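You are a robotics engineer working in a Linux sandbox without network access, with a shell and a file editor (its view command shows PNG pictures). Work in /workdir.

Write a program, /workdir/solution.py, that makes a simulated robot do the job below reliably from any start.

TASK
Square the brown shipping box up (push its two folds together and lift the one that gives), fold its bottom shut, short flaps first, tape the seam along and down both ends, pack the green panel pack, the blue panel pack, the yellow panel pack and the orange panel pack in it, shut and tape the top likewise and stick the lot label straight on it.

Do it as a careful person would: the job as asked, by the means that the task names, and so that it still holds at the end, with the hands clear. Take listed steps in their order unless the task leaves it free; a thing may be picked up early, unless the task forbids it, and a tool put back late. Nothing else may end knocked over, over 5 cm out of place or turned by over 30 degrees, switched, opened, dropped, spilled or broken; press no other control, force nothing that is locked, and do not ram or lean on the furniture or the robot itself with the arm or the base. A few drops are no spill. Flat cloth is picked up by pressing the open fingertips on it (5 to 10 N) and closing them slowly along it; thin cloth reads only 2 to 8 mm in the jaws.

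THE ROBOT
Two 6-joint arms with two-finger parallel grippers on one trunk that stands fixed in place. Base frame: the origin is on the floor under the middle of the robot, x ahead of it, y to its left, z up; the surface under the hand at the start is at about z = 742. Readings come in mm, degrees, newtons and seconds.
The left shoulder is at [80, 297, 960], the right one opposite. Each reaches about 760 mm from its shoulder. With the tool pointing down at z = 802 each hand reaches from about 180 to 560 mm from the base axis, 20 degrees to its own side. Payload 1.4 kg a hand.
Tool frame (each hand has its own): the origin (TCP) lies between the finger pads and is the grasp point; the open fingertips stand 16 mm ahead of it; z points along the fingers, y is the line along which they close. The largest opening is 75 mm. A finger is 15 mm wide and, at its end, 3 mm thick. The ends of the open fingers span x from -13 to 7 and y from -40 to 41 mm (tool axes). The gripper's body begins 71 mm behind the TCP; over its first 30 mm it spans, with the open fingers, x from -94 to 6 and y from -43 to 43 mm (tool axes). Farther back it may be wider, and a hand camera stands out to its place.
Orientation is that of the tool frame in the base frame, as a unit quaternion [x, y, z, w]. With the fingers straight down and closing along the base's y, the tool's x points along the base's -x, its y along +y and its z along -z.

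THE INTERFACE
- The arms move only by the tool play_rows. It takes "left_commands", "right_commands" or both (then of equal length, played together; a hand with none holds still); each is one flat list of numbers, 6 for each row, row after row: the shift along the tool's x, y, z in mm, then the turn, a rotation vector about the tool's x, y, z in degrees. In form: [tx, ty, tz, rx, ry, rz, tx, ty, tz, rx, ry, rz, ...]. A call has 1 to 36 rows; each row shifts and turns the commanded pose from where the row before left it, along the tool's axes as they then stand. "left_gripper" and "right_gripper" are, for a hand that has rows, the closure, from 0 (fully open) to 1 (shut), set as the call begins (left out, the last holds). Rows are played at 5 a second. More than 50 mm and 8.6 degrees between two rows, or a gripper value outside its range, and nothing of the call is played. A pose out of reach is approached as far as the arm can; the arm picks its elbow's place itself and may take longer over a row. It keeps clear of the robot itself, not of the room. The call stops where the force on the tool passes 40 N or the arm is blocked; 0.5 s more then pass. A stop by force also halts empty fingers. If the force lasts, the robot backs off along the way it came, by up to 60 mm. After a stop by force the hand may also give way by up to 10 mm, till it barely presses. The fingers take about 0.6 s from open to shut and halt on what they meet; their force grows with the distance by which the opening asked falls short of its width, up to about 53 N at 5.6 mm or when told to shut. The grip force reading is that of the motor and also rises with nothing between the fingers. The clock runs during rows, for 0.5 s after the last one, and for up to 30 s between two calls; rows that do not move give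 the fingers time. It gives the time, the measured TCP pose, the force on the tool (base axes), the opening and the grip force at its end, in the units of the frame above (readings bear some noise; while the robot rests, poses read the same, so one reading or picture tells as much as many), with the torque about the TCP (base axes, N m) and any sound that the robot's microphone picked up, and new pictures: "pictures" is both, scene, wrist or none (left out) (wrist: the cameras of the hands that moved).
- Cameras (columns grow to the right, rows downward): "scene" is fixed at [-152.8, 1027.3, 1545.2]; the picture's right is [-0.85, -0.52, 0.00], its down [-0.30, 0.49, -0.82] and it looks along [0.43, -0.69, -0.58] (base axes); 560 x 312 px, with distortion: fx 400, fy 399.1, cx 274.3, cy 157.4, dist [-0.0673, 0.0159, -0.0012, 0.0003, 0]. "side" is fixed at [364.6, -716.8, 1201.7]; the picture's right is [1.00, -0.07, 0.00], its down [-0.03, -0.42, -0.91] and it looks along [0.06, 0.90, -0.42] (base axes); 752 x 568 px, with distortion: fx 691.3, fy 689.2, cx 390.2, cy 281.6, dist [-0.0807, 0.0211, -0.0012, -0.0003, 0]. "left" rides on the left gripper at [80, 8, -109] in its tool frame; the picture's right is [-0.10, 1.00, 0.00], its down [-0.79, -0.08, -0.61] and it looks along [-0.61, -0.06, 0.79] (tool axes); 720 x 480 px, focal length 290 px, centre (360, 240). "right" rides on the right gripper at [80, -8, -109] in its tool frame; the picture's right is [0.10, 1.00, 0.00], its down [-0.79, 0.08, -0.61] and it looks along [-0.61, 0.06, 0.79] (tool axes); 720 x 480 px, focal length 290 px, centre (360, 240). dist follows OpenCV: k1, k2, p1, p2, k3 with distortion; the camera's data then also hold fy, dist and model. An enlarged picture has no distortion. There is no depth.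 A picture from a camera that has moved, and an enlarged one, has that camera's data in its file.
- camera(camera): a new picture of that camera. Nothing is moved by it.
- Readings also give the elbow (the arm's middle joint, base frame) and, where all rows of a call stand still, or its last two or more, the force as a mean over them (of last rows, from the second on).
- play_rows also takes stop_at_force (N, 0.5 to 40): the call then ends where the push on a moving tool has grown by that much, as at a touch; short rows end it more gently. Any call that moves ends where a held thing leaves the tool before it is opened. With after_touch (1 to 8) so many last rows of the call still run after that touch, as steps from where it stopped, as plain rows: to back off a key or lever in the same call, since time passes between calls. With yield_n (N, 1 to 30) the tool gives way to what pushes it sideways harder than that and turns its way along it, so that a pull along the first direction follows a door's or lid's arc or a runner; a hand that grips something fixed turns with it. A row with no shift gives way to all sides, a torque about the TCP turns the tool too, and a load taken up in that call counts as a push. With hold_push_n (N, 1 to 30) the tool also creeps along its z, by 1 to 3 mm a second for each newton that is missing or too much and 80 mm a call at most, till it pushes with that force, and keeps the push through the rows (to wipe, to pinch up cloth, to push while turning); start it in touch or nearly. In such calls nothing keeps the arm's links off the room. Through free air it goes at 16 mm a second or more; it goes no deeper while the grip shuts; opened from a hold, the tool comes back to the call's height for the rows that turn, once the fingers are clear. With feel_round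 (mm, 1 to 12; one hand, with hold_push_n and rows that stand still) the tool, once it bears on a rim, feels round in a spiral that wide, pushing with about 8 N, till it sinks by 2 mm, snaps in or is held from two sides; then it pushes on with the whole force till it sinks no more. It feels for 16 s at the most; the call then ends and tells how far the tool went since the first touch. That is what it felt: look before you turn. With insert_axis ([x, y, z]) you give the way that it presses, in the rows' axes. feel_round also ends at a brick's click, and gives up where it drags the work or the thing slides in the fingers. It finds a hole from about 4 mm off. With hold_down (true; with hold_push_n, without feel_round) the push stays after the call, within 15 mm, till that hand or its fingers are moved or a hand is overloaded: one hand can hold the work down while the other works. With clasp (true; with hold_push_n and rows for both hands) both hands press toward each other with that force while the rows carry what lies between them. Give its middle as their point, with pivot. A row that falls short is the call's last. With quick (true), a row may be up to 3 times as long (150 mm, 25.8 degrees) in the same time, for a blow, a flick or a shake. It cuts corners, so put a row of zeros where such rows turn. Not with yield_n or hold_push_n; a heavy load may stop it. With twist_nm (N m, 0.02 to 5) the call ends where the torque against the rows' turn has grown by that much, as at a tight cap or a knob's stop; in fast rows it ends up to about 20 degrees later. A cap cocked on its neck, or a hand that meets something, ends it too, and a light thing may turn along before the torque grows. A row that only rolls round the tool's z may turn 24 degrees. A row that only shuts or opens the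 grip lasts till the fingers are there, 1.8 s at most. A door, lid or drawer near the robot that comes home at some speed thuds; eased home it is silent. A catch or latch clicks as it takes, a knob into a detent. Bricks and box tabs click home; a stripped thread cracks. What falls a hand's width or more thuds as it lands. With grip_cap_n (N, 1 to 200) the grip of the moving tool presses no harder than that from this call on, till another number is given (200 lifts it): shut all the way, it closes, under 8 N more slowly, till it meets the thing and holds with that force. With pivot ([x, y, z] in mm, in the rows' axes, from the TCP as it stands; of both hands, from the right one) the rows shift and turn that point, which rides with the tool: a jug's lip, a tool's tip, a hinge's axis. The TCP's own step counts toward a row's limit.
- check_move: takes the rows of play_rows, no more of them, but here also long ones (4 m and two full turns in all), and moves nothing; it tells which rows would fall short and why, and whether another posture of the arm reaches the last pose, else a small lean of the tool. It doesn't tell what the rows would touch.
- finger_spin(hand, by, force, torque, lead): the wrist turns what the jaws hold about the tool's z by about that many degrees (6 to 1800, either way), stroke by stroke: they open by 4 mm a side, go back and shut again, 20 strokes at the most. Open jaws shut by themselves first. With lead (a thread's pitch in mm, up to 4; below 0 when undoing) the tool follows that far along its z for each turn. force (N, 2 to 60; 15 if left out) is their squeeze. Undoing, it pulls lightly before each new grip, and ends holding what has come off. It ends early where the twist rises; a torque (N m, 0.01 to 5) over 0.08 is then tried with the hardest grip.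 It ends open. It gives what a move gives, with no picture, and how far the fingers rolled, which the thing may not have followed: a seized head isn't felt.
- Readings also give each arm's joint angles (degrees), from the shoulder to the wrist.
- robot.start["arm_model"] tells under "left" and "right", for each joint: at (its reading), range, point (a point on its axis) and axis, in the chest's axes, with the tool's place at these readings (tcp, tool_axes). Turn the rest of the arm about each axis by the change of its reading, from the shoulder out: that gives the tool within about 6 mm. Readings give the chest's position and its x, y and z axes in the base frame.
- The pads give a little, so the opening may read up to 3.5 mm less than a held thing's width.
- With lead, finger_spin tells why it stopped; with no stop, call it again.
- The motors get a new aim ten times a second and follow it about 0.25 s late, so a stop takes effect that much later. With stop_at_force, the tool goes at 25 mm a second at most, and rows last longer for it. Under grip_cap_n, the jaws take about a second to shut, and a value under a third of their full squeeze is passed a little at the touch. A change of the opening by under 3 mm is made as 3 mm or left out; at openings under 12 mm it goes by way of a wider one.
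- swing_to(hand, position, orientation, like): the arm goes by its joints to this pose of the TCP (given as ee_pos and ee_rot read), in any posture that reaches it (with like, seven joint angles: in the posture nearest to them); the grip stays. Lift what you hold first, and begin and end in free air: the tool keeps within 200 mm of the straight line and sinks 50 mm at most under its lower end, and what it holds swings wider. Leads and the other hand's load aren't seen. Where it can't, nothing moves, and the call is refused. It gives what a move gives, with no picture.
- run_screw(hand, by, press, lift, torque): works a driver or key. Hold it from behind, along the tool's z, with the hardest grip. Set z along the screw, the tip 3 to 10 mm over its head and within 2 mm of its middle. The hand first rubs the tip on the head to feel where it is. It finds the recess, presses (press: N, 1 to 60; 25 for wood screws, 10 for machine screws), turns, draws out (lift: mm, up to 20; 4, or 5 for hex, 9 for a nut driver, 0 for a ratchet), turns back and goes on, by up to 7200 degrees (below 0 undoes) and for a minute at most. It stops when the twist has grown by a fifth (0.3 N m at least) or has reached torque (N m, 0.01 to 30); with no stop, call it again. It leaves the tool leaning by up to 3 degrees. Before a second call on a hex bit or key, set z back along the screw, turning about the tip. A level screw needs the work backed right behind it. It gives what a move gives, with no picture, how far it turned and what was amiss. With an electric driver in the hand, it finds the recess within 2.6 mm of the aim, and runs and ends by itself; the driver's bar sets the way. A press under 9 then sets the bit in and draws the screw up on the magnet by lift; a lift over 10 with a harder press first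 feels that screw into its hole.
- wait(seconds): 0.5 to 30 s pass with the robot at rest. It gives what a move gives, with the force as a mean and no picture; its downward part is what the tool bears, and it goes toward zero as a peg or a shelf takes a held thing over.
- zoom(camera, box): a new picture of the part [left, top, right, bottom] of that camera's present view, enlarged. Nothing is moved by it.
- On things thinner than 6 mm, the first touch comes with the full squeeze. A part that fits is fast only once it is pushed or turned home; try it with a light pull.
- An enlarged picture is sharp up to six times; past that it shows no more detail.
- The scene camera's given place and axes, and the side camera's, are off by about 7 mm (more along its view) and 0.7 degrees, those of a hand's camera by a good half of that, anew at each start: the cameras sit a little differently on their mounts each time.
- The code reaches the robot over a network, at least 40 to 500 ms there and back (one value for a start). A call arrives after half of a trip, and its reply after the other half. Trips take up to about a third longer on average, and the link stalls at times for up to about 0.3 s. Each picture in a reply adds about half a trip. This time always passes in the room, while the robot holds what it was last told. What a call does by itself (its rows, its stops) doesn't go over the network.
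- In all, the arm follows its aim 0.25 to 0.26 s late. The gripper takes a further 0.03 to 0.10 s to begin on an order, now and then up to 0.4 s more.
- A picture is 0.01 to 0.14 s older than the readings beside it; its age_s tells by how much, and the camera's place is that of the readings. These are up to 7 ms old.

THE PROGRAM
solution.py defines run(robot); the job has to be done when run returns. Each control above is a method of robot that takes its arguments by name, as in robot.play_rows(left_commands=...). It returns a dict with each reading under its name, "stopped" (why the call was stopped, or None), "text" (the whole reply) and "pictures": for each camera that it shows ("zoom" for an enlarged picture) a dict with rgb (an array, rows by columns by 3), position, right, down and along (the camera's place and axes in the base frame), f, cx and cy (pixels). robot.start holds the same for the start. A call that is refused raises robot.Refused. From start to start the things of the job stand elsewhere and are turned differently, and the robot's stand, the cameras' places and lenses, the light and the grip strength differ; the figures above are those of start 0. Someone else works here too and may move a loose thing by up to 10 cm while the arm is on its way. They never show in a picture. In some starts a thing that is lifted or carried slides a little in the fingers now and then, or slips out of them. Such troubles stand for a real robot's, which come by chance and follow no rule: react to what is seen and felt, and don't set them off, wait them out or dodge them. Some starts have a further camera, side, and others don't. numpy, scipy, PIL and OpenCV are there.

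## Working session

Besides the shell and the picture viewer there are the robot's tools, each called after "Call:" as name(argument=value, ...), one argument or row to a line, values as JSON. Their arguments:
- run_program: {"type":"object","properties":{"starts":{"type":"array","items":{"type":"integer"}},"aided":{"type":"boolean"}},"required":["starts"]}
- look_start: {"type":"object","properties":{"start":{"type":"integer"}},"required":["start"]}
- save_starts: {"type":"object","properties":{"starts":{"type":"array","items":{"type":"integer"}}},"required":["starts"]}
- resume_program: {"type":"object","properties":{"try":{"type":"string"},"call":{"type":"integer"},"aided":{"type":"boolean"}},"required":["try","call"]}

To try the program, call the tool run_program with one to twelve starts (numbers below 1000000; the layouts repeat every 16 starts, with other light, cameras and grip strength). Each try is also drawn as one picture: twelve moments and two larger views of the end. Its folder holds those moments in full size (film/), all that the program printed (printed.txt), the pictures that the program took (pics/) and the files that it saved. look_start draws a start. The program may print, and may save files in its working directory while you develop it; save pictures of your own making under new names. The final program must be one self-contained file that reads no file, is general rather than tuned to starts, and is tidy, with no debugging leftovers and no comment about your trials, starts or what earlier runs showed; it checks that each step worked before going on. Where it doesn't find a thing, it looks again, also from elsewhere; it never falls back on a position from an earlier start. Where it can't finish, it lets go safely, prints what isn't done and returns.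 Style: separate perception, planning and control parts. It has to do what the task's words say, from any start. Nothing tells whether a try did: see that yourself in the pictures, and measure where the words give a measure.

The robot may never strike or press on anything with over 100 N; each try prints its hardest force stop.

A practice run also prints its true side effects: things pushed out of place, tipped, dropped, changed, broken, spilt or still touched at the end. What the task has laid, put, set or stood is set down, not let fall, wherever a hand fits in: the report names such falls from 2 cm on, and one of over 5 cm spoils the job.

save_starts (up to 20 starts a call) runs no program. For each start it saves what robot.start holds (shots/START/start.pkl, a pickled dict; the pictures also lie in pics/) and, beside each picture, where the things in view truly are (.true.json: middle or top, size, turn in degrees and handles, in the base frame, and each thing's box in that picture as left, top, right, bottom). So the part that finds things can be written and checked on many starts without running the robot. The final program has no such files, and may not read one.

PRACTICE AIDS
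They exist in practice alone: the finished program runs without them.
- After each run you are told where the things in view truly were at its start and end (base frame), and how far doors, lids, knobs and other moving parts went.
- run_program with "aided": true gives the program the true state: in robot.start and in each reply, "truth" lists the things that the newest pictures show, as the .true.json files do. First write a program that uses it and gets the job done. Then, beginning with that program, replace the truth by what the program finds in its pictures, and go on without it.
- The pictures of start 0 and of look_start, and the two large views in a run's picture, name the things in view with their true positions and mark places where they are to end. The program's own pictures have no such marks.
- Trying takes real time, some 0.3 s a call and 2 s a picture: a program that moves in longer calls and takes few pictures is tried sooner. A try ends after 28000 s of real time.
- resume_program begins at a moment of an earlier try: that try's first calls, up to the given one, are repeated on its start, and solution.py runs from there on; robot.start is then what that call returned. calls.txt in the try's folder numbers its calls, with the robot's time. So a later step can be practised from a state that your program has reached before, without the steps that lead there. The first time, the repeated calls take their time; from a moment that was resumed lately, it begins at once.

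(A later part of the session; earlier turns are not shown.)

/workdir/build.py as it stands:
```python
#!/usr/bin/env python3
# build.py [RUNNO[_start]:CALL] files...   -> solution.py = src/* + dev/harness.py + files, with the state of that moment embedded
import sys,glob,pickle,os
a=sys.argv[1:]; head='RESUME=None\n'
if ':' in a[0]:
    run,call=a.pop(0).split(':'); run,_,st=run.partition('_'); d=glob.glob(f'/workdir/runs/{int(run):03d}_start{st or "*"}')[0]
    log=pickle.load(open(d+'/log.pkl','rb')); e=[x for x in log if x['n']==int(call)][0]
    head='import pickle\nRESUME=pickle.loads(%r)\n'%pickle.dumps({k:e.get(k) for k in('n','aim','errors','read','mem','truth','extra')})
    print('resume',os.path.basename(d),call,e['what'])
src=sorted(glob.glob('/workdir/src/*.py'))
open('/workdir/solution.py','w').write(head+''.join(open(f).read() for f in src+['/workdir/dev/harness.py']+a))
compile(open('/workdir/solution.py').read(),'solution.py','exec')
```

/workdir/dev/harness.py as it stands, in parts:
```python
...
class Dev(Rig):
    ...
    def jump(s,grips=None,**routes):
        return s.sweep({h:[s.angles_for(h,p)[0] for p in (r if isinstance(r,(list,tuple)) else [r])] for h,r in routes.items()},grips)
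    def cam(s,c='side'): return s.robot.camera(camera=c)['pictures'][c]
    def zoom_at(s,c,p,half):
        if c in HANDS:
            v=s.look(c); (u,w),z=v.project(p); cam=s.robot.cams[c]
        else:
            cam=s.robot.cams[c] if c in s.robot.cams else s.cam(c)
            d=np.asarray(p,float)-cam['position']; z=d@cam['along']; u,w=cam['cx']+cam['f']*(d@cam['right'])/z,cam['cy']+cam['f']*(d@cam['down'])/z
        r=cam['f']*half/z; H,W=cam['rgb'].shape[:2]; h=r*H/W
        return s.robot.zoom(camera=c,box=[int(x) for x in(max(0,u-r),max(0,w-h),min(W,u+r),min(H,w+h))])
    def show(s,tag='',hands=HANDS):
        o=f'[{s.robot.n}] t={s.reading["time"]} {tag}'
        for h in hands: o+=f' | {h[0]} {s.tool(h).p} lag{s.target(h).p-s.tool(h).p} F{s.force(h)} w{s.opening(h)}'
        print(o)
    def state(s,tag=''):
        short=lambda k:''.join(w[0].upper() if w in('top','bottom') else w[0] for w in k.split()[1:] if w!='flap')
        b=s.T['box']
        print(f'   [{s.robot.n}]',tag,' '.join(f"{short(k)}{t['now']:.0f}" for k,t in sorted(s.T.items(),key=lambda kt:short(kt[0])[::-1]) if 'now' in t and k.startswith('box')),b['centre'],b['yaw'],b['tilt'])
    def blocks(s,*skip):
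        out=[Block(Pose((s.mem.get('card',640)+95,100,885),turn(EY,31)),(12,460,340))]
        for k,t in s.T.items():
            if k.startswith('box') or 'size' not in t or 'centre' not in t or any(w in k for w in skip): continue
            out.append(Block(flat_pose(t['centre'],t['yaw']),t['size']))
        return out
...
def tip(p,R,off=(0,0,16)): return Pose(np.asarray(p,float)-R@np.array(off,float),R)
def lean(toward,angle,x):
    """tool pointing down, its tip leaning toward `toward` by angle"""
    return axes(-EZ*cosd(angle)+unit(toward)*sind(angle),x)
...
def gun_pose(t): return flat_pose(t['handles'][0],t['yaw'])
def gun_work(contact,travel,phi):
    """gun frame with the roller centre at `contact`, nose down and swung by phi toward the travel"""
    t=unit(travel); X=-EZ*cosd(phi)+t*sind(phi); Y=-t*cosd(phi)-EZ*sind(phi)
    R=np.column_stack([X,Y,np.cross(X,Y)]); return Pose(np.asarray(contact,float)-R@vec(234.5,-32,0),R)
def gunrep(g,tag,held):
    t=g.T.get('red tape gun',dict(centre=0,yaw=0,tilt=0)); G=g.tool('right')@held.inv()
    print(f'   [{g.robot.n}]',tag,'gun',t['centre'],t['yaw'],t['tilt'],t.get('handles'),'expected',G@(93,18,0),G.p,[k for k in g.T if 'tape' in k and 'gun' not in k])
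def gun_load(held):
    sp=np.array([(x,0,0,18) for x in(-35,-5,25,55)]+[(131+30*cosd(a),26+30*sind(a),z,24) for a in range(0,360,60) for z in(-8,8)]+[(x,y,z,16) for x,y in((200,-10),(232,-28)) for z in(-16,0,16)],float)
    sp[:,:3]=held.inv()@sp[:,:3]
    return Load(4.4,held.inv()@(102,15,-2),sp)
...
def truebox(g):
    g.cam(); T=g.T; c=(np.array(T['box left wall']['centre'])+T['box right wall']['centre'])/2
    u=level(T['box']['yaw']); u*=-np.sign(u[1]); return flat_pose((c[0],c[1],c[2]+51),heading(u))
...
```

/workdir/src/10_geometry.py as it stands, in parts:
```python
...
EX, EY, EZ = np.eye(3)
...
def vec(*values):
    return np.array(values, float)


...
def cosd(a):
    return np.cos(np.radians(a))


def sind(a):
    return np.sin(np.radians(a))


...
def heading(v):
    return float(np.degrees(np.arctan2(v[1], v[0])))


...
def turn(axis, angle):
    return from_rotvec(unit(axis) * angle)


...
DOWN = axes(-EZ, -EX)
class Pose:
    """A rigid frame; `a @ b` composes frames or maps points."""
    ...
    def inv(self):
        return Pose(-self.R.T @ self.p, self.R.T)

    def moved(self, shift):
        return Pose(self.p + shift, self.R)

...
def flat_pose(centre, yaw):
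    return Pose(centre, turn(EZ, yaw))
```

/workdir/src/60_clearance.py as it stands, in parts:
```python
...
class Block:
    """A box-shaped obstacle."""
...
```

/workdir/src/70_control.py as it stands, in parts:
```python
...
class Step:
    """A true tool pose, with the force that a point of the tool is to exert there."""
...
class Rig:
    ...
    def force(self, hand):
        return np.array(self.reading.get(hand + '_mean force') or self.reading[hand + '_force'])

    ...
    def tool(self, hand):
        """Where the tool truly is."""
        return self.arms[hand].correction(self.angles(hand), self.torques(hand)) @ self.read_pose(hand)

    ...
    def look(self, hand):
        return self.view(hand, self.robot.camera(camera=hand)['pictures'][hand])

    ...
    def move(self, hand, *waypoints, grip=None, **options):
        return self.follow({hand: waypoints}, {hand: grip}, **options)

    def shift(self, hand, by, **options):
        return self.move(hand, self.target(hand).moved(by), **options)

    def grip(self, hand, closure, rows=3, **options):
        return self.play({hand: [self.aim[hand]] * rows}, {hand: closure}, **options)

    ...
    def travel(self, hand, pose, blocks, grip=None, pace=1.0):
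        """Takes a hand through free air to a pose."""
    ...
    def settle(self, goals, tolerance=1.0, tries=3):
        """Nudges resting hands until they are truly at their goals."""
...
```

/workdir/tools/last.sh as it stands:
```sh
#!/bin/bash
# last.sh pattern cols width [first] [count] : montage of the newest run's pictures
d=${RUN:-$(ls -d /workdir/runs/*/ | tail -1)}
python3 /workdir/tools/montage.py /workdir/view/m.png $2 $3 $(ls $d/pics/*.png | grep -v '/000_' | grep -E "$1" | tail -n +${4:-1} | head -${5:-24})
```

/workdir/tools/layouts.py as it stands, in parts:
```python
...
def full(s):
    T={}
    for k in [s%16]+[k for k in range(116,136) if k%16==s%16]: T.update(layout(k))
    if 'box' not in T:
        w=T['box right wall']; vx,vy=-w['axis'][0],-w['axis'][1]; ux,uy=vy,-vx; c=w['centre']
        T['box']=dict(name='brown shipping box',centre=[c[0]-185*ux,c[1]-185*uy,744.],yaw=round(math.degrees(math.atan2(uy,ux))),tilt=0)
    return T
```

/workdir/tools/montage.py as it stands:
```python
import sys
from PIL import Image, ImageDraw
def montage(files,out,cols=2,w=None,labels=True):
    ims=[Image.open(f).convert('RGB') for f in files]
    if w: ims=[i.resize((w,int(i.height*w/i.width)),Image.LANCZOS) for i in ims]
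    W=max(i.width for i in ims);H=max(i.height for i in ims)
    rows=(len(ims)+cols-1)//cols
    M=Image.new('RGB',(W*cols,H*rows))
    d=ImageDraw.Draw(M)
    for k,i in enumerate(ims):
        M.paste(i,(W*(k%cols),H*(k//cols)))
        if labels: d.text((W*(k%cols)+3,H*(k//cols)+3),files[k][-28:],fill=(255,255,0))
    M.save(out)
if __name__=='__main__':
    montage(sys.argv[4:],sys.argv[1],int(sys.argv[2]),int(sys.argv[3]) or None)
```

```bash
cd /workdir
cat >> dev/harness.py <<'E'
HELD=Pose((45,-1,0),turn(EZ,180)@DOWN); ROLLER=HELD.inv()@vec(234.5,-32,0)
def fetch_gun(g,box,G=flat_pose((361,-359,769),6)):
    held=Pose((15,-1,0),DOWN)
    g.travel('right',(G@held).moved(EZ*80),g.blocks()+[box],grip=0)
    g.move('right',G@held,step=15); g.settle({'right':G@held}); g.grip('right',1); g.loads['right']=gun_load(held)
    g.shift('right',EZ*50,step=8)
    G=flat_pose((330,-540,769),45)
    g.move('right',(G@held).moved(EZ*50),step=20); g.move('right',(G@held).moved(EZ*1),step=8); g.loads['right']=None; g.shift('right',EZ*0); g.grip('right',.3); g.shift('right',EZ*90); g.look('right')
    G=gun_pose(g.T['red tape gun']) if 'red tape gun' in g.T else G; held=HELD
    g.travel('right',(G@held).moved(EZ*80),g.blocks()+[box],grip=0)
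    g.move('right',G@held,step=15); g.settle({'right':G@held}); g.grip('right',1); g.loads['right']=gun_load(held)
    g.shift('right',EZ*50,step=8); g.shift('right',EZ*130,step=15); g.look('right'); gunrep(g,'lifted',held)
def holdflaps(B,s,dz=0,F=0,ln=15):
    u=B.R[:,0]; at=vec(0,0,16)
    return Step(tip(B.p+u*s+EZ*(dz+2),lean(u,ln,-u),at),-EZ*F,at)
def taperep(g,B,tag,half=110):
    T=g.tool('right'); G=T@HELD.inv(); r=B.inv()@(T@ROLLER); t=-B.R[:,0]
    g.zoom_at('side',T@ROLLER,half)
    print(f'[{g.robot.n}]',tag,'roller',r,'phi',round(np.degrees(np.arcsin(G.R[:,0]@t)),1),'F',g.force('right'),g.force('left'),[(k,t) for k,t in g.T.items() if 'tape' in k and 'gun' not in k]); g.state()
def gunstep(B,s,z,phi,push=(0,0,0)): return Step(gun_work(B@(s,0,z),-B.R[:,0],phi)@HELD,B.R@vec(*push),ROLLER)
E
cat > dev/e23.py <<'E'
def main(g):
    B=truebox(g); u,v=B.R[:,0],B.R[:,1]; print(B.p,heading(u))
    box=Block(Pose(B.p-EZ*60,B.R),(235,165,236))
    g.travel('left',holdflaps(B,-40,70).pose,g.blocks()+[box],grip=.15)
    fetch_gun(g,box)
    g.move('left',holdflaps(B,-40,45),holdflaps(B,-40,30,12),holdflaps(B,-40,0,14),step=8,rest=2); g.grip('left',.6); g.cam(); g.state('held'); g.show()
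    W=lambda *a:gunstep(B,*a)
    g.travel('right',W(160,-55,20).pose,g.blocks('gun')+[Block(Pose(B.p-EZ*88,B.R),(235,165,180))]); taperep(g,B,'near')
    g.move('right',W(125,-60,20),W(125,-60,20,(-4,0,0)),step=6,rest=4); taperep(g,B,'press')
    g.move('right',W(125,-10,20,(-4,0,0)),step=6,rest=1); taperep(g,B,'up')
    g.move('right',*[W(113+12*cosd(a),2+12*sind(a),20,(-4*cosd(a),0,-4*sind(a))) for a in (0,30,60,90)],W(60,14,20,(0,0,-4)),step=6,rest=1); taperep(g,B,'top')
E
./build.py 40:71 dev/e23.py; tools/dry.py 128 | grep -E 'UNR|EXC|dry'
```

```text
resume 040_start0 71 camera
  UNREACH left 7 8 [ 390.7   61.9 1007. ] [ 34.8  35.8  50.1  88.2  77.6 -42.8] -0.2
dry time 196
```

Call:
resume_program(
  try="040_start0",
  call=71,
  aided=true,
)

```text
start 0: the program ran to its end; ended at 204 s after 35 calls; force stops 0; side effects: lot carton back bottom is still touched; lot carton front bottom is still touched; lot gun is still touched; picture: runs/041_start0/film.png
truly, at the start (base frame, mm): brown shipping box middle [430.0, 105.0, 744.0], turned -94.0 degrees; green panel pack middle [298.0, 418.0, 760.0], turned -43.0 degrees; brown shipping box inside top [385.0, 108.0, 820.0], turned -94.0 degrees; blue panel pack middle [335.0, 299.0, 760.0], turned 27.0 degrees; yellow panel pack middle [322.0, -218.0, 761.0], turned -16.0 degrees; orange panel pack middle [494.0, -202.0, 760.0], turned 10.0 degrees; lot label middle [397.0, 425.0, 815.0], turned -84.0 degrees; brown shipping box back bottom flap middle [330.0, -38.0, 753.0], turned to 0.0 degrees (shut 90.0, open 0.0); brown shipping box right bottom flap middle [331.0, -73.0, 746.0], turned to -0.0 degrees (shut 90.0, open 0.0); brown shipping box back wall middle [418.0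, -45.0, 753.0], turned to 178.0 degrees (shut 90.0, open 0.0); brown shipping box right wall middle [415.0, -80.0, 746.0], turned to 2.0 degrees (shut 90.0, open 0.0); brown shipping box front bottom flap middle [341.0, 112.0, 744.0], turned to 0.0 degrees (shut 90.0, open 0.0); brown shipping box left bottom flap middle [348.0, 147.0, 750.0], turned to 0.0 degrees (shut 90.0, open 0.0); brown shipping box left wall middle [433.0, 140.0, 750.0], turned to 2.0 degrees (shut 90.0, open 0.0); brown shipping box back top flap middle [507.0, -52.0, 753.0], turned to 0.0 degrees (shut 90.0, open 0.0); label feeder middle [434.0, 429.0, 777.0], turned -84.0 degrees
truly, at the end (base frame, mm): brown shipping box middle [320.0, -5.0, 868.0], turned -83.0 degrees; green panel pack middle [298.0, 418.0, 760.0], turned -43.0 degrees; brown shipping box inside top [397.0, 3.0, 913.0], turned -83.0 degrees; blue panel pack middle [335.0, 299.0, 760.0], turned 27.0 degrees; yellow panel pack middle [322.0, -218.0, 761.0], turned -16.0 degrees; lot label middle [397.0, 425.0, 815.0], turned -84.0 degrees; brown shipping box left bottom flap middle [388.0, 76.0, 915.0], turned to 90.0 degrees (shut 90.0, open 0.0); brown shipping box front bottom flap middle [358.0, -1.0, 919.0], turned to 90.3 degrees (shut 90.0, open 0.0); brown shipping box back bottom flap middle [435.0, 7.0, 919.0], turned to 90.3 degrees (shut 90.0, open 0.0); red tape gun middle [413.0, -152.0, 1050.0], turned 95.0 degrees; brown shipping box left wall middle [384.0, 114.0, 868.0], turned to 89.7 degrees (shut 90.0, open 0.0); brown shipping box back wall middle [473.0, 12.0, 868.0], turned to 90.3 degrees (shut 90.0, open 0.0); brown shipping box right bottom flap middle [405.0, -70.0, 915.0], turned to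 90.0 degrees (shut 90.0, open 0.0); brown shipping box left top flap middle [384.0, 114.0, 784.0], turned to -0.0 degrees (shut 90.0, open 0.0); brown shipping box right wall middle [410.0, -108.0, 868.0], turned to 89.7 degrees (shut 90.0, open 0.0); brown shipping box front top flap middle [320.0, -5.0, 780.0], turned to -0.0 degrees (shut 90.0, open 0.0)
truly, parts that move: brown shipping box back bottom flap turns from 90 (shut) to 0 (open) degrees: 0 at the start, 0 to 90.3 on the way, 90.3 at the end; brown shipping box right bottom flap turns from 90 (shut) to 0 (open) degrees: -0 at the start, -0 to 149.7 on the way, 90 at the end; brown shipping box back wall turns from 90 (shut) to 0 (open) degrees: 178 at the start, 90.1 to 178 on the way, 90.3 at the end; brown shipping box right wall turns from 90 (shut) to 0 (open) degrees: 2 at the start, 2 to 89.9 on the way, 89.7 at the end; brown shipping box front bottom flap turns from 90 (shut) to 0 (open) degrees: 0 at the start, 0 to 90.3 on the way, 90.3 at the end; brown shipping box left bottom flap turns from 90 (shut) to 0 (open) degrees: 0 at the start, 0 to 154.2 on the way, 90 at the end; brown shipping box left wall turns from 90 (shut) to 0 (open) degrees: 2 at the start, 2 to 89.9 on the way, 89.7 at the end; brown shipping box back top flap turns from 90 (shut) to 0 (open) degrees: 0 at the start, 0 to 1.8 on the way, 1 at the end
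[396.5   3.  919. ] -83.0
  UNREACH left 7 8 [ 390.7   61.9 1007. ] [ 34.8  35.8  50.1  88.2  77.6 -42.8] -0.2
   [95] lifted gun [379.0, -467.0, 944.0] 45.0 1 [[325.0, -545.0, 945.0]] expected [ 375.9 -464.7  944.4] [ 323.1 -543.3  945.4] []
   [98] held bB90 fB90 lB90 rB90 bT1 fT-0 lT-0 rT0 bw90 lw90 rw90 [320.0, -5.0, 868.0] -83.0 90
[98] t=186.6  | l [386.6  49.5 934.7] lag[ 4.5 -2.7  1.7] F[-0.   0.3 13.5] w30.7 | r [ 355.6 -512.2  944.7] lag[ 5.  -1.3  1.9] F[-0.1  0.1 -4.3] w21.8
[100] near roller [160.2  -0.3 -50.8] phi 19.7 F [ 2.8 -1.  -4.4] [-0.2 -0.4 13.2] []
   [100]  bB90 fB90 lB90 rB90 bT1 fT0 lT-0 rT0 bw90 lw90 rw90 [320.0, -5.0, 868.0] -83.0 90
[102] press roller [128.3   2.1 -57.4] phi 19.3 F [ 0.2 -3.4 -4.4] [-0.4  0.2 13.4] []
   [102]  bB90 fB90 lB90 rB90 bT1 fT0 lT-0 rT0 bw90 lw90 rw90 [320.0, -5.0, 868.0] -83.0 90
  SOUND 103 heard: rip
[104] up roller [127.9  -1.6 -16.5] phi 19.1 F [ 0.7 -3.4 -5.5] [-0.6  0.2 12.7] []
   [104]  bB90 fB90 lB90 rB90 bT1 fT0 lT-0 rT0 bw90 lw90 rw90 [320.0, -5.0, 868.0] -83.0 90
  SOUND 105 heard: rip, rip
[106] top roller [65.3 -1.9  8.1] phi 18.6 F [ 0.2 -0.7 -2.2] [-0.9  0.4 13.6] []
   [106]  bB90 fB90 lB90 rB90 bT1 fT-0 lT-0 rT0 bw90 lw90 rw90 [320.0, -5.0, 868.0] -83.0 90
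```

```bash
cd /workdir && tools/last.sh 'zoom|side' 3 600 -6 6 2>/dev/null; ls runs/041*/pics | tail -24 | grep png | tr '\n' ' '
```

```text
097_side.png 098_side.png 115_right.png 126_right.png 129_side.png 132_zoom.png 134_zoom.png 136_zoom.png 139_zoom.png 
```

```bash
cd /workdir && tools/last.sh 'zoom' 2 700
```

```text
(no output)
```

View /workdir/view/m.png

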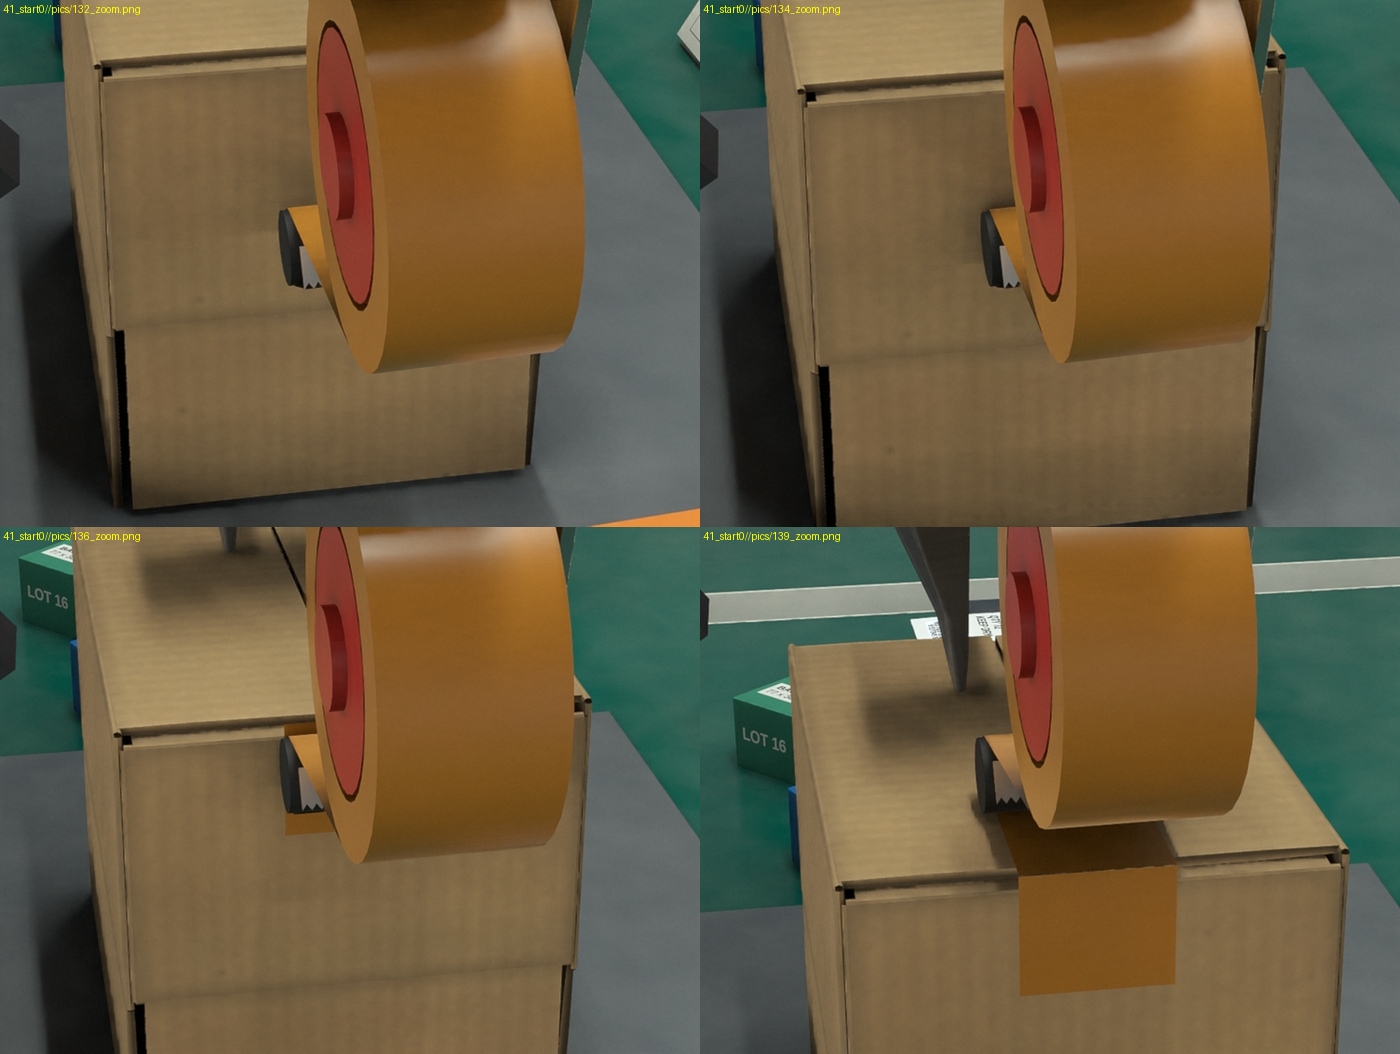

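```bash
cd /workdir && cat > dev/e24.py <<'E'
def main(g):
    B=truebox(g); u,v=B.R[:,0],B.R[:,1]; print(B.p,heading(u))
    W=lambda *a:gunstep(B,*a)
    def rep(tag):
        taperep(g,B,tag); g.zoom_at('scene',B@(-110,0,-20),170); print('    ',g.reading['text'][-90:].replace('\n',' '))
    g.move('left',holdflaps(B,-40,0,0),holdflaps(B,-40,30),holdflaps(B,-170,60,0,40),step=15); g.jump(left=Pose((300,420,960),DOWN)); g.cam(); g.state('left away')
    g.move('right',W(0,14,10,(0,0,-4)),W(-113,14,-20,(0,0,-4)),step=10,rest=1); rep('end')
    g.move('right',*[W(-113-12*sind(a),2+12*cosd(a),-20-a/9,(2*sind(a),0,-4*cosd(a))) for a in (30,60,90)],W(-125,-20,-30,(2,0,0)),step=5,rest=1); rep('down 20')
    g.move('right',W(-125,-50,-35,(2,0,0)),step=5,rest=1); rep('down 50')
    g.move('right',W(-165,-50,-30),step=5,rest=1); rep('away')
    g.move('right',W(-165,50,-10),step=10,rest=1); rep('up')
E
./build.py 41:106 dev/e24.py; tools/dry.py 128 | grep -E 'UNR|EXC|dry'
```

```text
resume 041_start0 106 zoom
dry time 230
```

Call:
resume_program(
  try="041_start0",
  call=106,
  aided=true,
)

```text
start 0: the program ran to its end; ended at 233 s after 20 calls; force stops 0; side effects: lot gun is still touched; picture: runs/042_start0/film.png
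truly, at the start (base frame, mm): brown shipping box middle [430.0, 105.0, 744.0], turned -94.0 degrees; green panel pack middle [298.0, 418.0, 760.0], turned -43.0 degrees; brown shipping box inside top [385.0, 108.0, 820.0], turned -94.0 degrees; blue panel pack middle [335.0, 299.0, 760.0], turned 27.0 degrees; yellow panel pack middle [322.0, -218.0, 761.0], turned -16.0 degrees; orange panel pack middle [494.0, -202.0, 760.0], turned 10.0 degrees; lot label middle [397.0, 425.0, 815.0], turned -84.0 degrees; brown shipping box back bottom flap middle [330.0, -38.0, 753.0], turned to 0.0 degrees (shut 90.0, open 0.0); brown shipping box right bottom flap middle [331.0, -73.0, 746.0], turned to -0.0 degrees (shut 90.0, open 0.0); brown shipping box back wall middle [418.0, -45.0, 753.0], turned to 178.0 degrees (shut 90.0, open 0.0); brown shipping box right wall middle [415.0, -80.0, 746.0], turned to 2.0 degrees (shut 90.0, open 0.0); brown shipping box front bottom flap middle [341.0, 112.0, 744.0], turned to 0.0 degrees (shut 90.0, open 0.0); brown shipping box left bottom flap middle [348.0, 147.0, 750.0], turned to 0.0 degrees (shut 90.0, open 0.0); brown shipping box left wall middle [433.0, 140.0, 750.0], turned to 2.0 degrees (shut 90.0, open 0.0); brown shipping box back top flap middle [507.0, -52.0, 753.0], turned to 0.0 degrees (shut 90.0, open 0.0); label feeder middle [434.0, 429.0, 777.0], turned -84.0 degrees
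truly, at the end (base frame, mm): brown shipping box middle [322.0, -19.0, 868.0], turned -83.0 degrees; green panel pack middle [298.0, 418.0, 760.0], turned -43.0 degrees; brown shipping box inside top [398.0, -10.0, 913.0], turned -83.0 degrees; blue panel pack middle [335.0, 299.0, 760.0], turned 27.0 degrees; yellow panel pack middle [322.0, -218.0, 761.0], turned -16.0 degrees; orange panel pack middle [494.0, -202.0, 760.0], turned 10.0 degrees; lot label middle [397.0, 425.0, 815.0], turned -84.0 degrees; red tape gun middle [374.0, 151.0, 1117.0], turned -79.0 degrees; label feeder middle [434.0, 429.0, 777.0], turned -84.0 degrees; brown shipping box left bottom flap middle [389.0, 63.0, 915.0], turned to 90.0 degrees (shut 90.0, open 0.0); brown shipping box left wall middle [385.0, 101.0, 868.0], turned to 89.7 degrees (shut 90.0, open 0.0); brown shipping box front bottom flap middle [360.0, -14.0, 919.0], turned to 90.3 degrees (shut 90.0, open 0.0); brown shipping box back bottom flap middle [437.0, -5.0, 919.0], turned to 90.3 degrees (shut 90.0, open 0.0); brown shipping box back wall middle [474.0, -1.0, 868.0], turned to 90.3 degrees (shut 90.0, open 0.0); brown shipping box right bottom flap middle [407.0, -83.0, 915.0], turned to 90.0 degrees (shut 90.0, open 0.0); brown shipping box left top flap middle [385.0, 101.0, 784.0], turned to -0.0 degrees (shut 90.0, open 0.0)
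truly, parts that move: brown shipping box back bottom flap turns from 90 (shut) to 0 (open) degrees: 0 at the start, 0 to 90.3 on the way, 90.3 at the end; brown shipping box right bottom flap turns from 90 (shut) to 0 (open) degrees: -0 at the start, -0 to 90 on the way, 90 at the end; brown shipping box back wall turns from 90 (shut) to 0 (open) degrees: 178 at the start, 90.2 to 178 on the way, 90.3 at the end; brown shipping box right wall turns from 90 (shut) to 0 (open) degrees: 2 at the start, 2 to 89.8 on the way, 89.7 at the end; brown shipping box front bottom flap turns from 90 (shut) to 0 (open) degrees: 0 at the start, 0 to 90.3 on the way, 90.3 at the end; brown shipping box left bottom flap turns from 90 (shut) to 0 (open) degrees: 0 at the start, 0 to 90 on the way, 90 at the end; brown shipping box left wall turns from 90 (shut) to 0 (open) degrees: 2 at the start, 2 to 89.8 on the way, 89.7 at the end; brown shipping box back top flap turns from 90 (shut) to 0 (open) degrees: 0 at the start, 0 to 1 on the way, 1 at the end
[397.   3. 919.] -83.0
   [110] left away bB90 fB90 lB90 rB90 bT1 fT-0 lT-0 rT0 bw90 lw90 rw90 [320.0, -5.0, 868.0] -83.0 90
  SOUND 111 heard: snap, rip, rip, rip
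[112] end roller [-112.    -5.    -6.1] phi -21.7 F [-0.8 -2.4 -4.9] [ 0.2  0.1 -0.2] []
   [112]  bB90 fB90 lB90 rB90 bT1 fT-0 lT-0 rT0 bw90 lw90 rw90 [321.0, -15.0, 868.0] -83.0 90
     chest axes: [[1.0, 0.0, 0.0], [0.0, 1.0, 0.0], [0.0, 0.0, 1.0]] heard: snap, rip, rip, rip
[116] down 20 roller [-104.2   -2.9  -11.5] phi -33.5 F [ 0.6  0.6 -3.5] [-0.3 -0.5  0. ] []
   [116]  bB90 fB90 lB90 rB90 bT1 fT-0 lT-0 rT0 bw90 lw90 rw90 [322.0, -22.0, 868.0] -83.0 90
     [-0.1, -0.1, 959.9] chest axes: [[1.0, 0.0, -0.0001], [0.0, 1.0, 0.0], [0.0001, 0.0, 1.0]]
  SOUND 118 heard: snap
[119] down 50 roller [-104.    -1.4  -30.9] phi -38.5 F [-2.7 -5.2 -0.9] [-0.5 -0.4 -0.1] []
   [119]  bB90 fB90 lB90 rB90 bT1 fT-0 lT-0 rT0 bw90 lw90 rw90 [322.0, -23.0, 868.0] -83.0 90
     , -0.1, 959.9] chest axes: [[1.0, 0.0, 0.0], [0.0, 1.0, 0.0], [0.0, 0.0, 1.0]] heard: snap
[122] away roller [-167.1    0.6  -46.1] phi -29.6 F [-0.2 -1.6 -4.4] [0.2 0.1 0.6] []
   [122]  bB90 fB90 lB90 rB90 bT1 fT-0 lT-0 rT0 bw90 lw90 rw90 [322.0, -19.0, 868.0] -83.0 90
     ition: [-0.1, -0.1, 959.9] chest axes: [[1.0, 0.0, 0.0], [0.0, 1.0, 0.0], [0.0, 0.0, 1.0]]
[125] up roller [-169.6   -0.1   46.4] phi -10.2 F [-0.7 -0.5 -4.6] [ 0.  -0.8  0.3] []
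   [125]  bB90 fB90 lB90 rB90 bT1 fT-0 lT-0 rT0 bw90 lw90 rw90 [322.0, -19.0, 868.0] -83.0 90
     [-0.1, -0.1, 959.9] chest axes: [[1.0, 0.0, -0.0001], [0.0, 1.0, 0.0], [0.0001, 0.0, 1.0]]
```

```bash
cd /workdir && tools/last.sh 'zoom' 4 440 5 10
```

```text
(no output)
```

View /workdir/view/m.png

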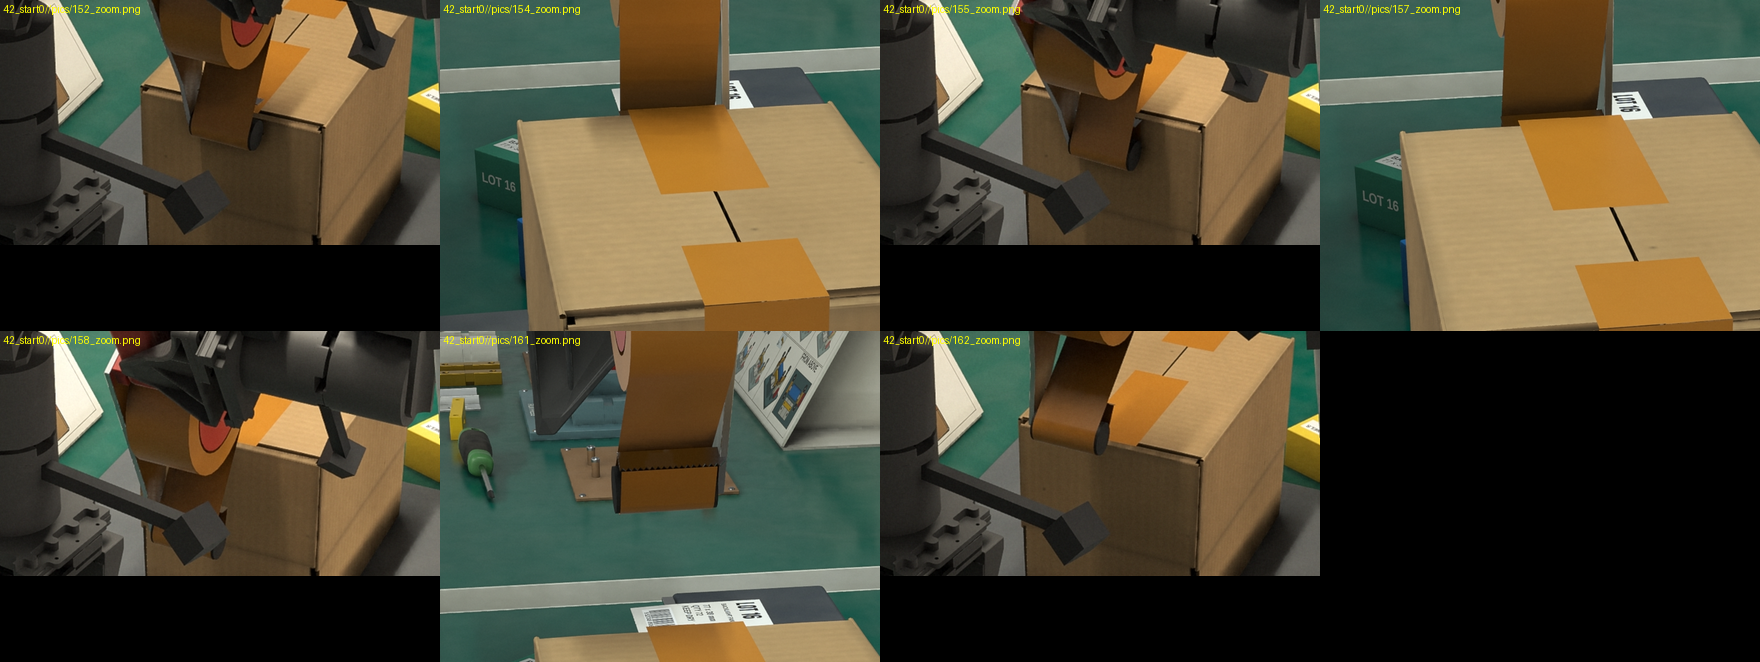

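```bash
cd /workdir && cat tools/layouts.py tools/lib.py; python3 - <<'E'
import sys; sys.path.insert(0,'tools')
from layouts import full
import numpy as np
for s in range(112,128):
    T=full(s); o=f'{s%16:2d} '
    b=T['brown shipping box']; u=np.array([np.cos(np.radians(b['yaw'])),np.sin(np.radians(b['yaw']))]); c=np.array(b['centre'][:2])+75*u
    o+=f"flat {c[0]:4.0f},{c[1]:4.0f},{b['yaw']:4.0f} |"
    for k in ('green panel pack','blue panel pack','yellow panel pack','orange panel pack','label feeder'):
        t=T.get(k); o+=f" {k[0]} {t['centre'][0]:3.0f},{t['centre'][1]:4.0f},{t['yaw']:4.0f}" if t else ' '+k[0]+' none'
    t=T.get('red tape gun'); o+=f" | gun {t['handles'][0][0]:3.0f},{t['handles'][0][1]:4.0f},{t['yaw']:4.0f}" if t else ''
    print(o)
E
```

```text
import json,glob,math
def layout(s):
    T={}
    for f in glob.glob(f'/workdir/shots/{s}/pics/*.true.json'):
        d=json.load(open(f))
        for t in (d if isinstance(d,list) else d['things']): T[t['name'].replace('brown shipping ','')]=t
    return T
def full(s):
    T={}
    for k in [s%16]+[k for k in range(116,136) if k%16==s%16]: T.update(layout(k))
    if 'box' not in T:
        w=T['box right wall']; vx,vy=-w['axis'][0],-w['axis'][1]; ux,uy=vy,-vx; c=w['centre']
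        T['box']=dict(name='brown shipping box',centre=[c[0]-185*ux,c[1]-185*uy,744.],yaw=round(math.degrees(math.atan2(uy,ux))),tilt=0)
    return T
# offline helpers: exec the src modules, load logs, build Views
import glob,pickle,sys,os,json
RESUME=None
for _f in sorted(glob.glob('/workdir/src/*.py')): exec(compile(open(_f).read(),_f,'exec'))
exec(open('/workdir/dev/harness.py').read())
from PIL import Image
def load(run,start='*'):
    return pickle.load(open(glob.glob(f'/workdir/runs/{int(run):03d}_start{start}')[0]+'/log.pkl','rb'))
def arms_of(errors):
    arms={h:Arm(h) for h in HANDS}
    for h in HANDS: arms[h].errors=np.array(errors[h],float)
    return arms
def views_of(log,arms=None):
    """{call: View} for hand pictures and their zooms"""
    arms=arms or arms_of(log[-1]['errors']); out={}; last=None
    for k,e in enumerate(log):
        if 'left_joint angles' in e: last=e
        elif last is None: last=e['read']
        for c,p in (e.get('pictures') or {}).items():
            h=c if c in HANDS else None
            if c=='zoom':
                h=[h for h in HANDS if np.linalg.norm(np.array(p['position'])-last[h+'_ee_pos'])<150]; h=h[0] if h else None
            if h: out[(e.get('n',k),c)]=View(p,arms[h],np.array(last[h+'_joint angles'])[[0,1,3,4,5,6]],last[h+'_width'])
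    return out
def ortho(view,frame,xr,yr,res=.5):
    xs=np.arange(*xr,res); ys=np.arange(yr[1],yr[0],-res); X,Y=np.meshgrid(xs,ys)
    px,d=view.project(frame@np.stack([X,Y,0*X],-1)); px[d<5]=-10
    return view.sample(view.rgb,px)
def grid(img,xr,yr,res=.5,step=20):
    img=img.copy()
    for x in range(int(np.ceil(xr[0]/step))*step,int(xr[1]),step):
        c=int((x-xr[0])/res); img[::3,c]=(0,255,255); cv2.putText(img,str(x),(c+1,10),0,.33,(255,255,0))
    for y in range(int(np.ceil(yr[0]/step))*step,int(yr[1]),step):
        r=int((yr[1]-y)/res)-1; img[r,::3]=(0,255,255); cv2.putText(img,str(y),(0,r-1),0,.33,(255,255,0))
    return img
def sheet(imgs,cols,out='/workdir/view/m.png',w=None):
    if w: imgs=[cv2.resize(i,(w,int(i.shape[0]*w/i.shape[1])),interpolation=cv2.INTER_AREA) for i in imgs]
    imgs=[np.dstack([i]*3) if i.ndim==2 else i for i in imgs]
    H=max(i.shape[0] for i in imgs); W=max(i.shape[1] for i in imgs); rows=-(-len(imgs)//cols)
    M=np.zeros((H*rows,W*cols,3),np.uint8)
    for k,i in enumerate(imgs): M[H*(k//cols):H*(k//cols)+i.shape[0],W*(k%cols):W*(k%cols)+i.shape[1]]=i
    Image.fromarray(M).save(out)
def triangulate(pairs):
    A=np.zeros((3,3)); b=np.zeros(3)
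    for v,px in pairs:
        d=v.rays(px); P=np.eye(3)-np.outer(d,d); A+=P; b+=P@v.pose.p
    p=np.linalg.solve(A,b); return p,[round(float(np.linalg.norm(v.project(p)[0]-px)),1) for v,px in pairs]Traceback (most recent call last):
  File "<stdin>", line 6, in <module>
KeyError: 'brown shipping box'
```

```bash
cd /workdir && python3 - <<'E'
import sys; sys.path.insert(0,'tools')
from layouts import full
import numpy as np
for s in range(112,128):
    T=full(s); o=f'{s%16:2d} '
    b=T['box']; u=np.array([np.cos(np.radians(b['yaw'])),np.sin(np.radians(b['yaw']))]); c=np.array(b['centre'][:2])+75*u
    o+=f"flat {c[0]:4.0f},{c[1]:4.0f},{b['yaw']:4.0f} |"
    for k in ('green panel pack','blue panel pack','yellow panel pack','orange panel pack','label feeder'):
        t=T.get(k); o+=f" {k[0]} {t['centre'][0]:3.0f},{t['centre'][1]:4.0f},{t['yaw']:4.0f}" if t else ' '+k[0]+' none'
    t=T.get('red tape gun'); o+=f" | gun {t['handles'][0][0]:3.0f},{t['handles'][0][1]:4.0f},{t['yaw']:4.0f}" if t else ''
    print(o)
E
python3 tools/montage.py view/m.png 4 480 $(for s in 128 129 130 131 116 117 118 119 120 121 122 123 124 125 126 127; do ls shots/$s/pics/*scene.png; done)
```

```text
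 0 flat  425,  30, -94 | g 298, 418, -43 b 335, 299,  27 y 322,-218, -16 o 494,-202,  10 l 434, 429, -84
 1 flat  442,  -1,-109 | g 342, 334,-118 b 492, 295, -14 y 259,-202,  96 o 400,-230, 170 l 545, 411, -90
 2 flat  382, -17,-103 | g 497, 432, 100 b 545, 254,-108 y 317,-274, -14 o 473,-274,-161 l 428, 312, -93
 3 flat  361,-134, -76 | g 283, 133,  -1 b 208, 236, -90 y 233,-403,-106 o 482,-419,-102 l 433, 251, -85
 4 flat  429,-135,-100 | g 276, 236, 158 b 307, 132, 107 y 411,-356,-177 o 556,-378, -34 l 471, 294, -97
 5 flat  485, -47, -90 | g 349, 305,  62 b 552, 241, -32 y 434,-283, 116 o 535,-287, 172 l 493, 371, -66
 6 flat  351,-138, -85 | g 477, 362,-120 b 372, 193, -23 y 390,-347,   9 o 517,-330,-128 l 602, 263, -66
 7 flat  373,-165, -82 | g 317, 171, 103 b 550,  85,  -9 y 388,-400,  53 o 596,-414, -40 l 529, 224, -74 | gun 337,-558, -22
 8 flat  425,-120, -99 | g 256, 231,  21 b 530, 169, -93 y 273,-317,   0 o 404,-339,   6 l 492, 315, -57
 9 flat  391,  38, -80 | g 378, 298,   1 b 230, 365,-111 y 317,-218, 102 o 486,-202, 139 l 398, 425,-122 | gun 373,-376,   1
10 flat  498,  16, -81 | g 336, 258,  88 b 649, 292,   0 y 384,-229, -80 o 565,-235,  22 l 565, 422, -48
11 flat  476, -16, -82 | g 588, 227, 160 b 382, 225, -95 y 414,-270,-153 o 543,-287,   8 l none
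12 flat  535, -41, -84 | g 349, 292, 102 b 572, 258, 172 y 340,-277, -80 o 516,-301,-119 l 533, 380,-100
13 flat  318, -72, -82 | g 425, 203,-175 b 295, 290,-140 y 317,-313,-169 o 472,-334,  -2 l 436, 340, -69
14 flat  441, -98, -88 | g 441, 373,  -5 b 459, 195,  31 y 414,-341, -29 o 530,-349, -29 l 582, 328, -84 | gun 392,-494, -17
15 flat  465, -69,-103 | g 311, 184,-165 b 280, 266,  12 y 301,-319, -15 o 608,-293,  13 l none
```

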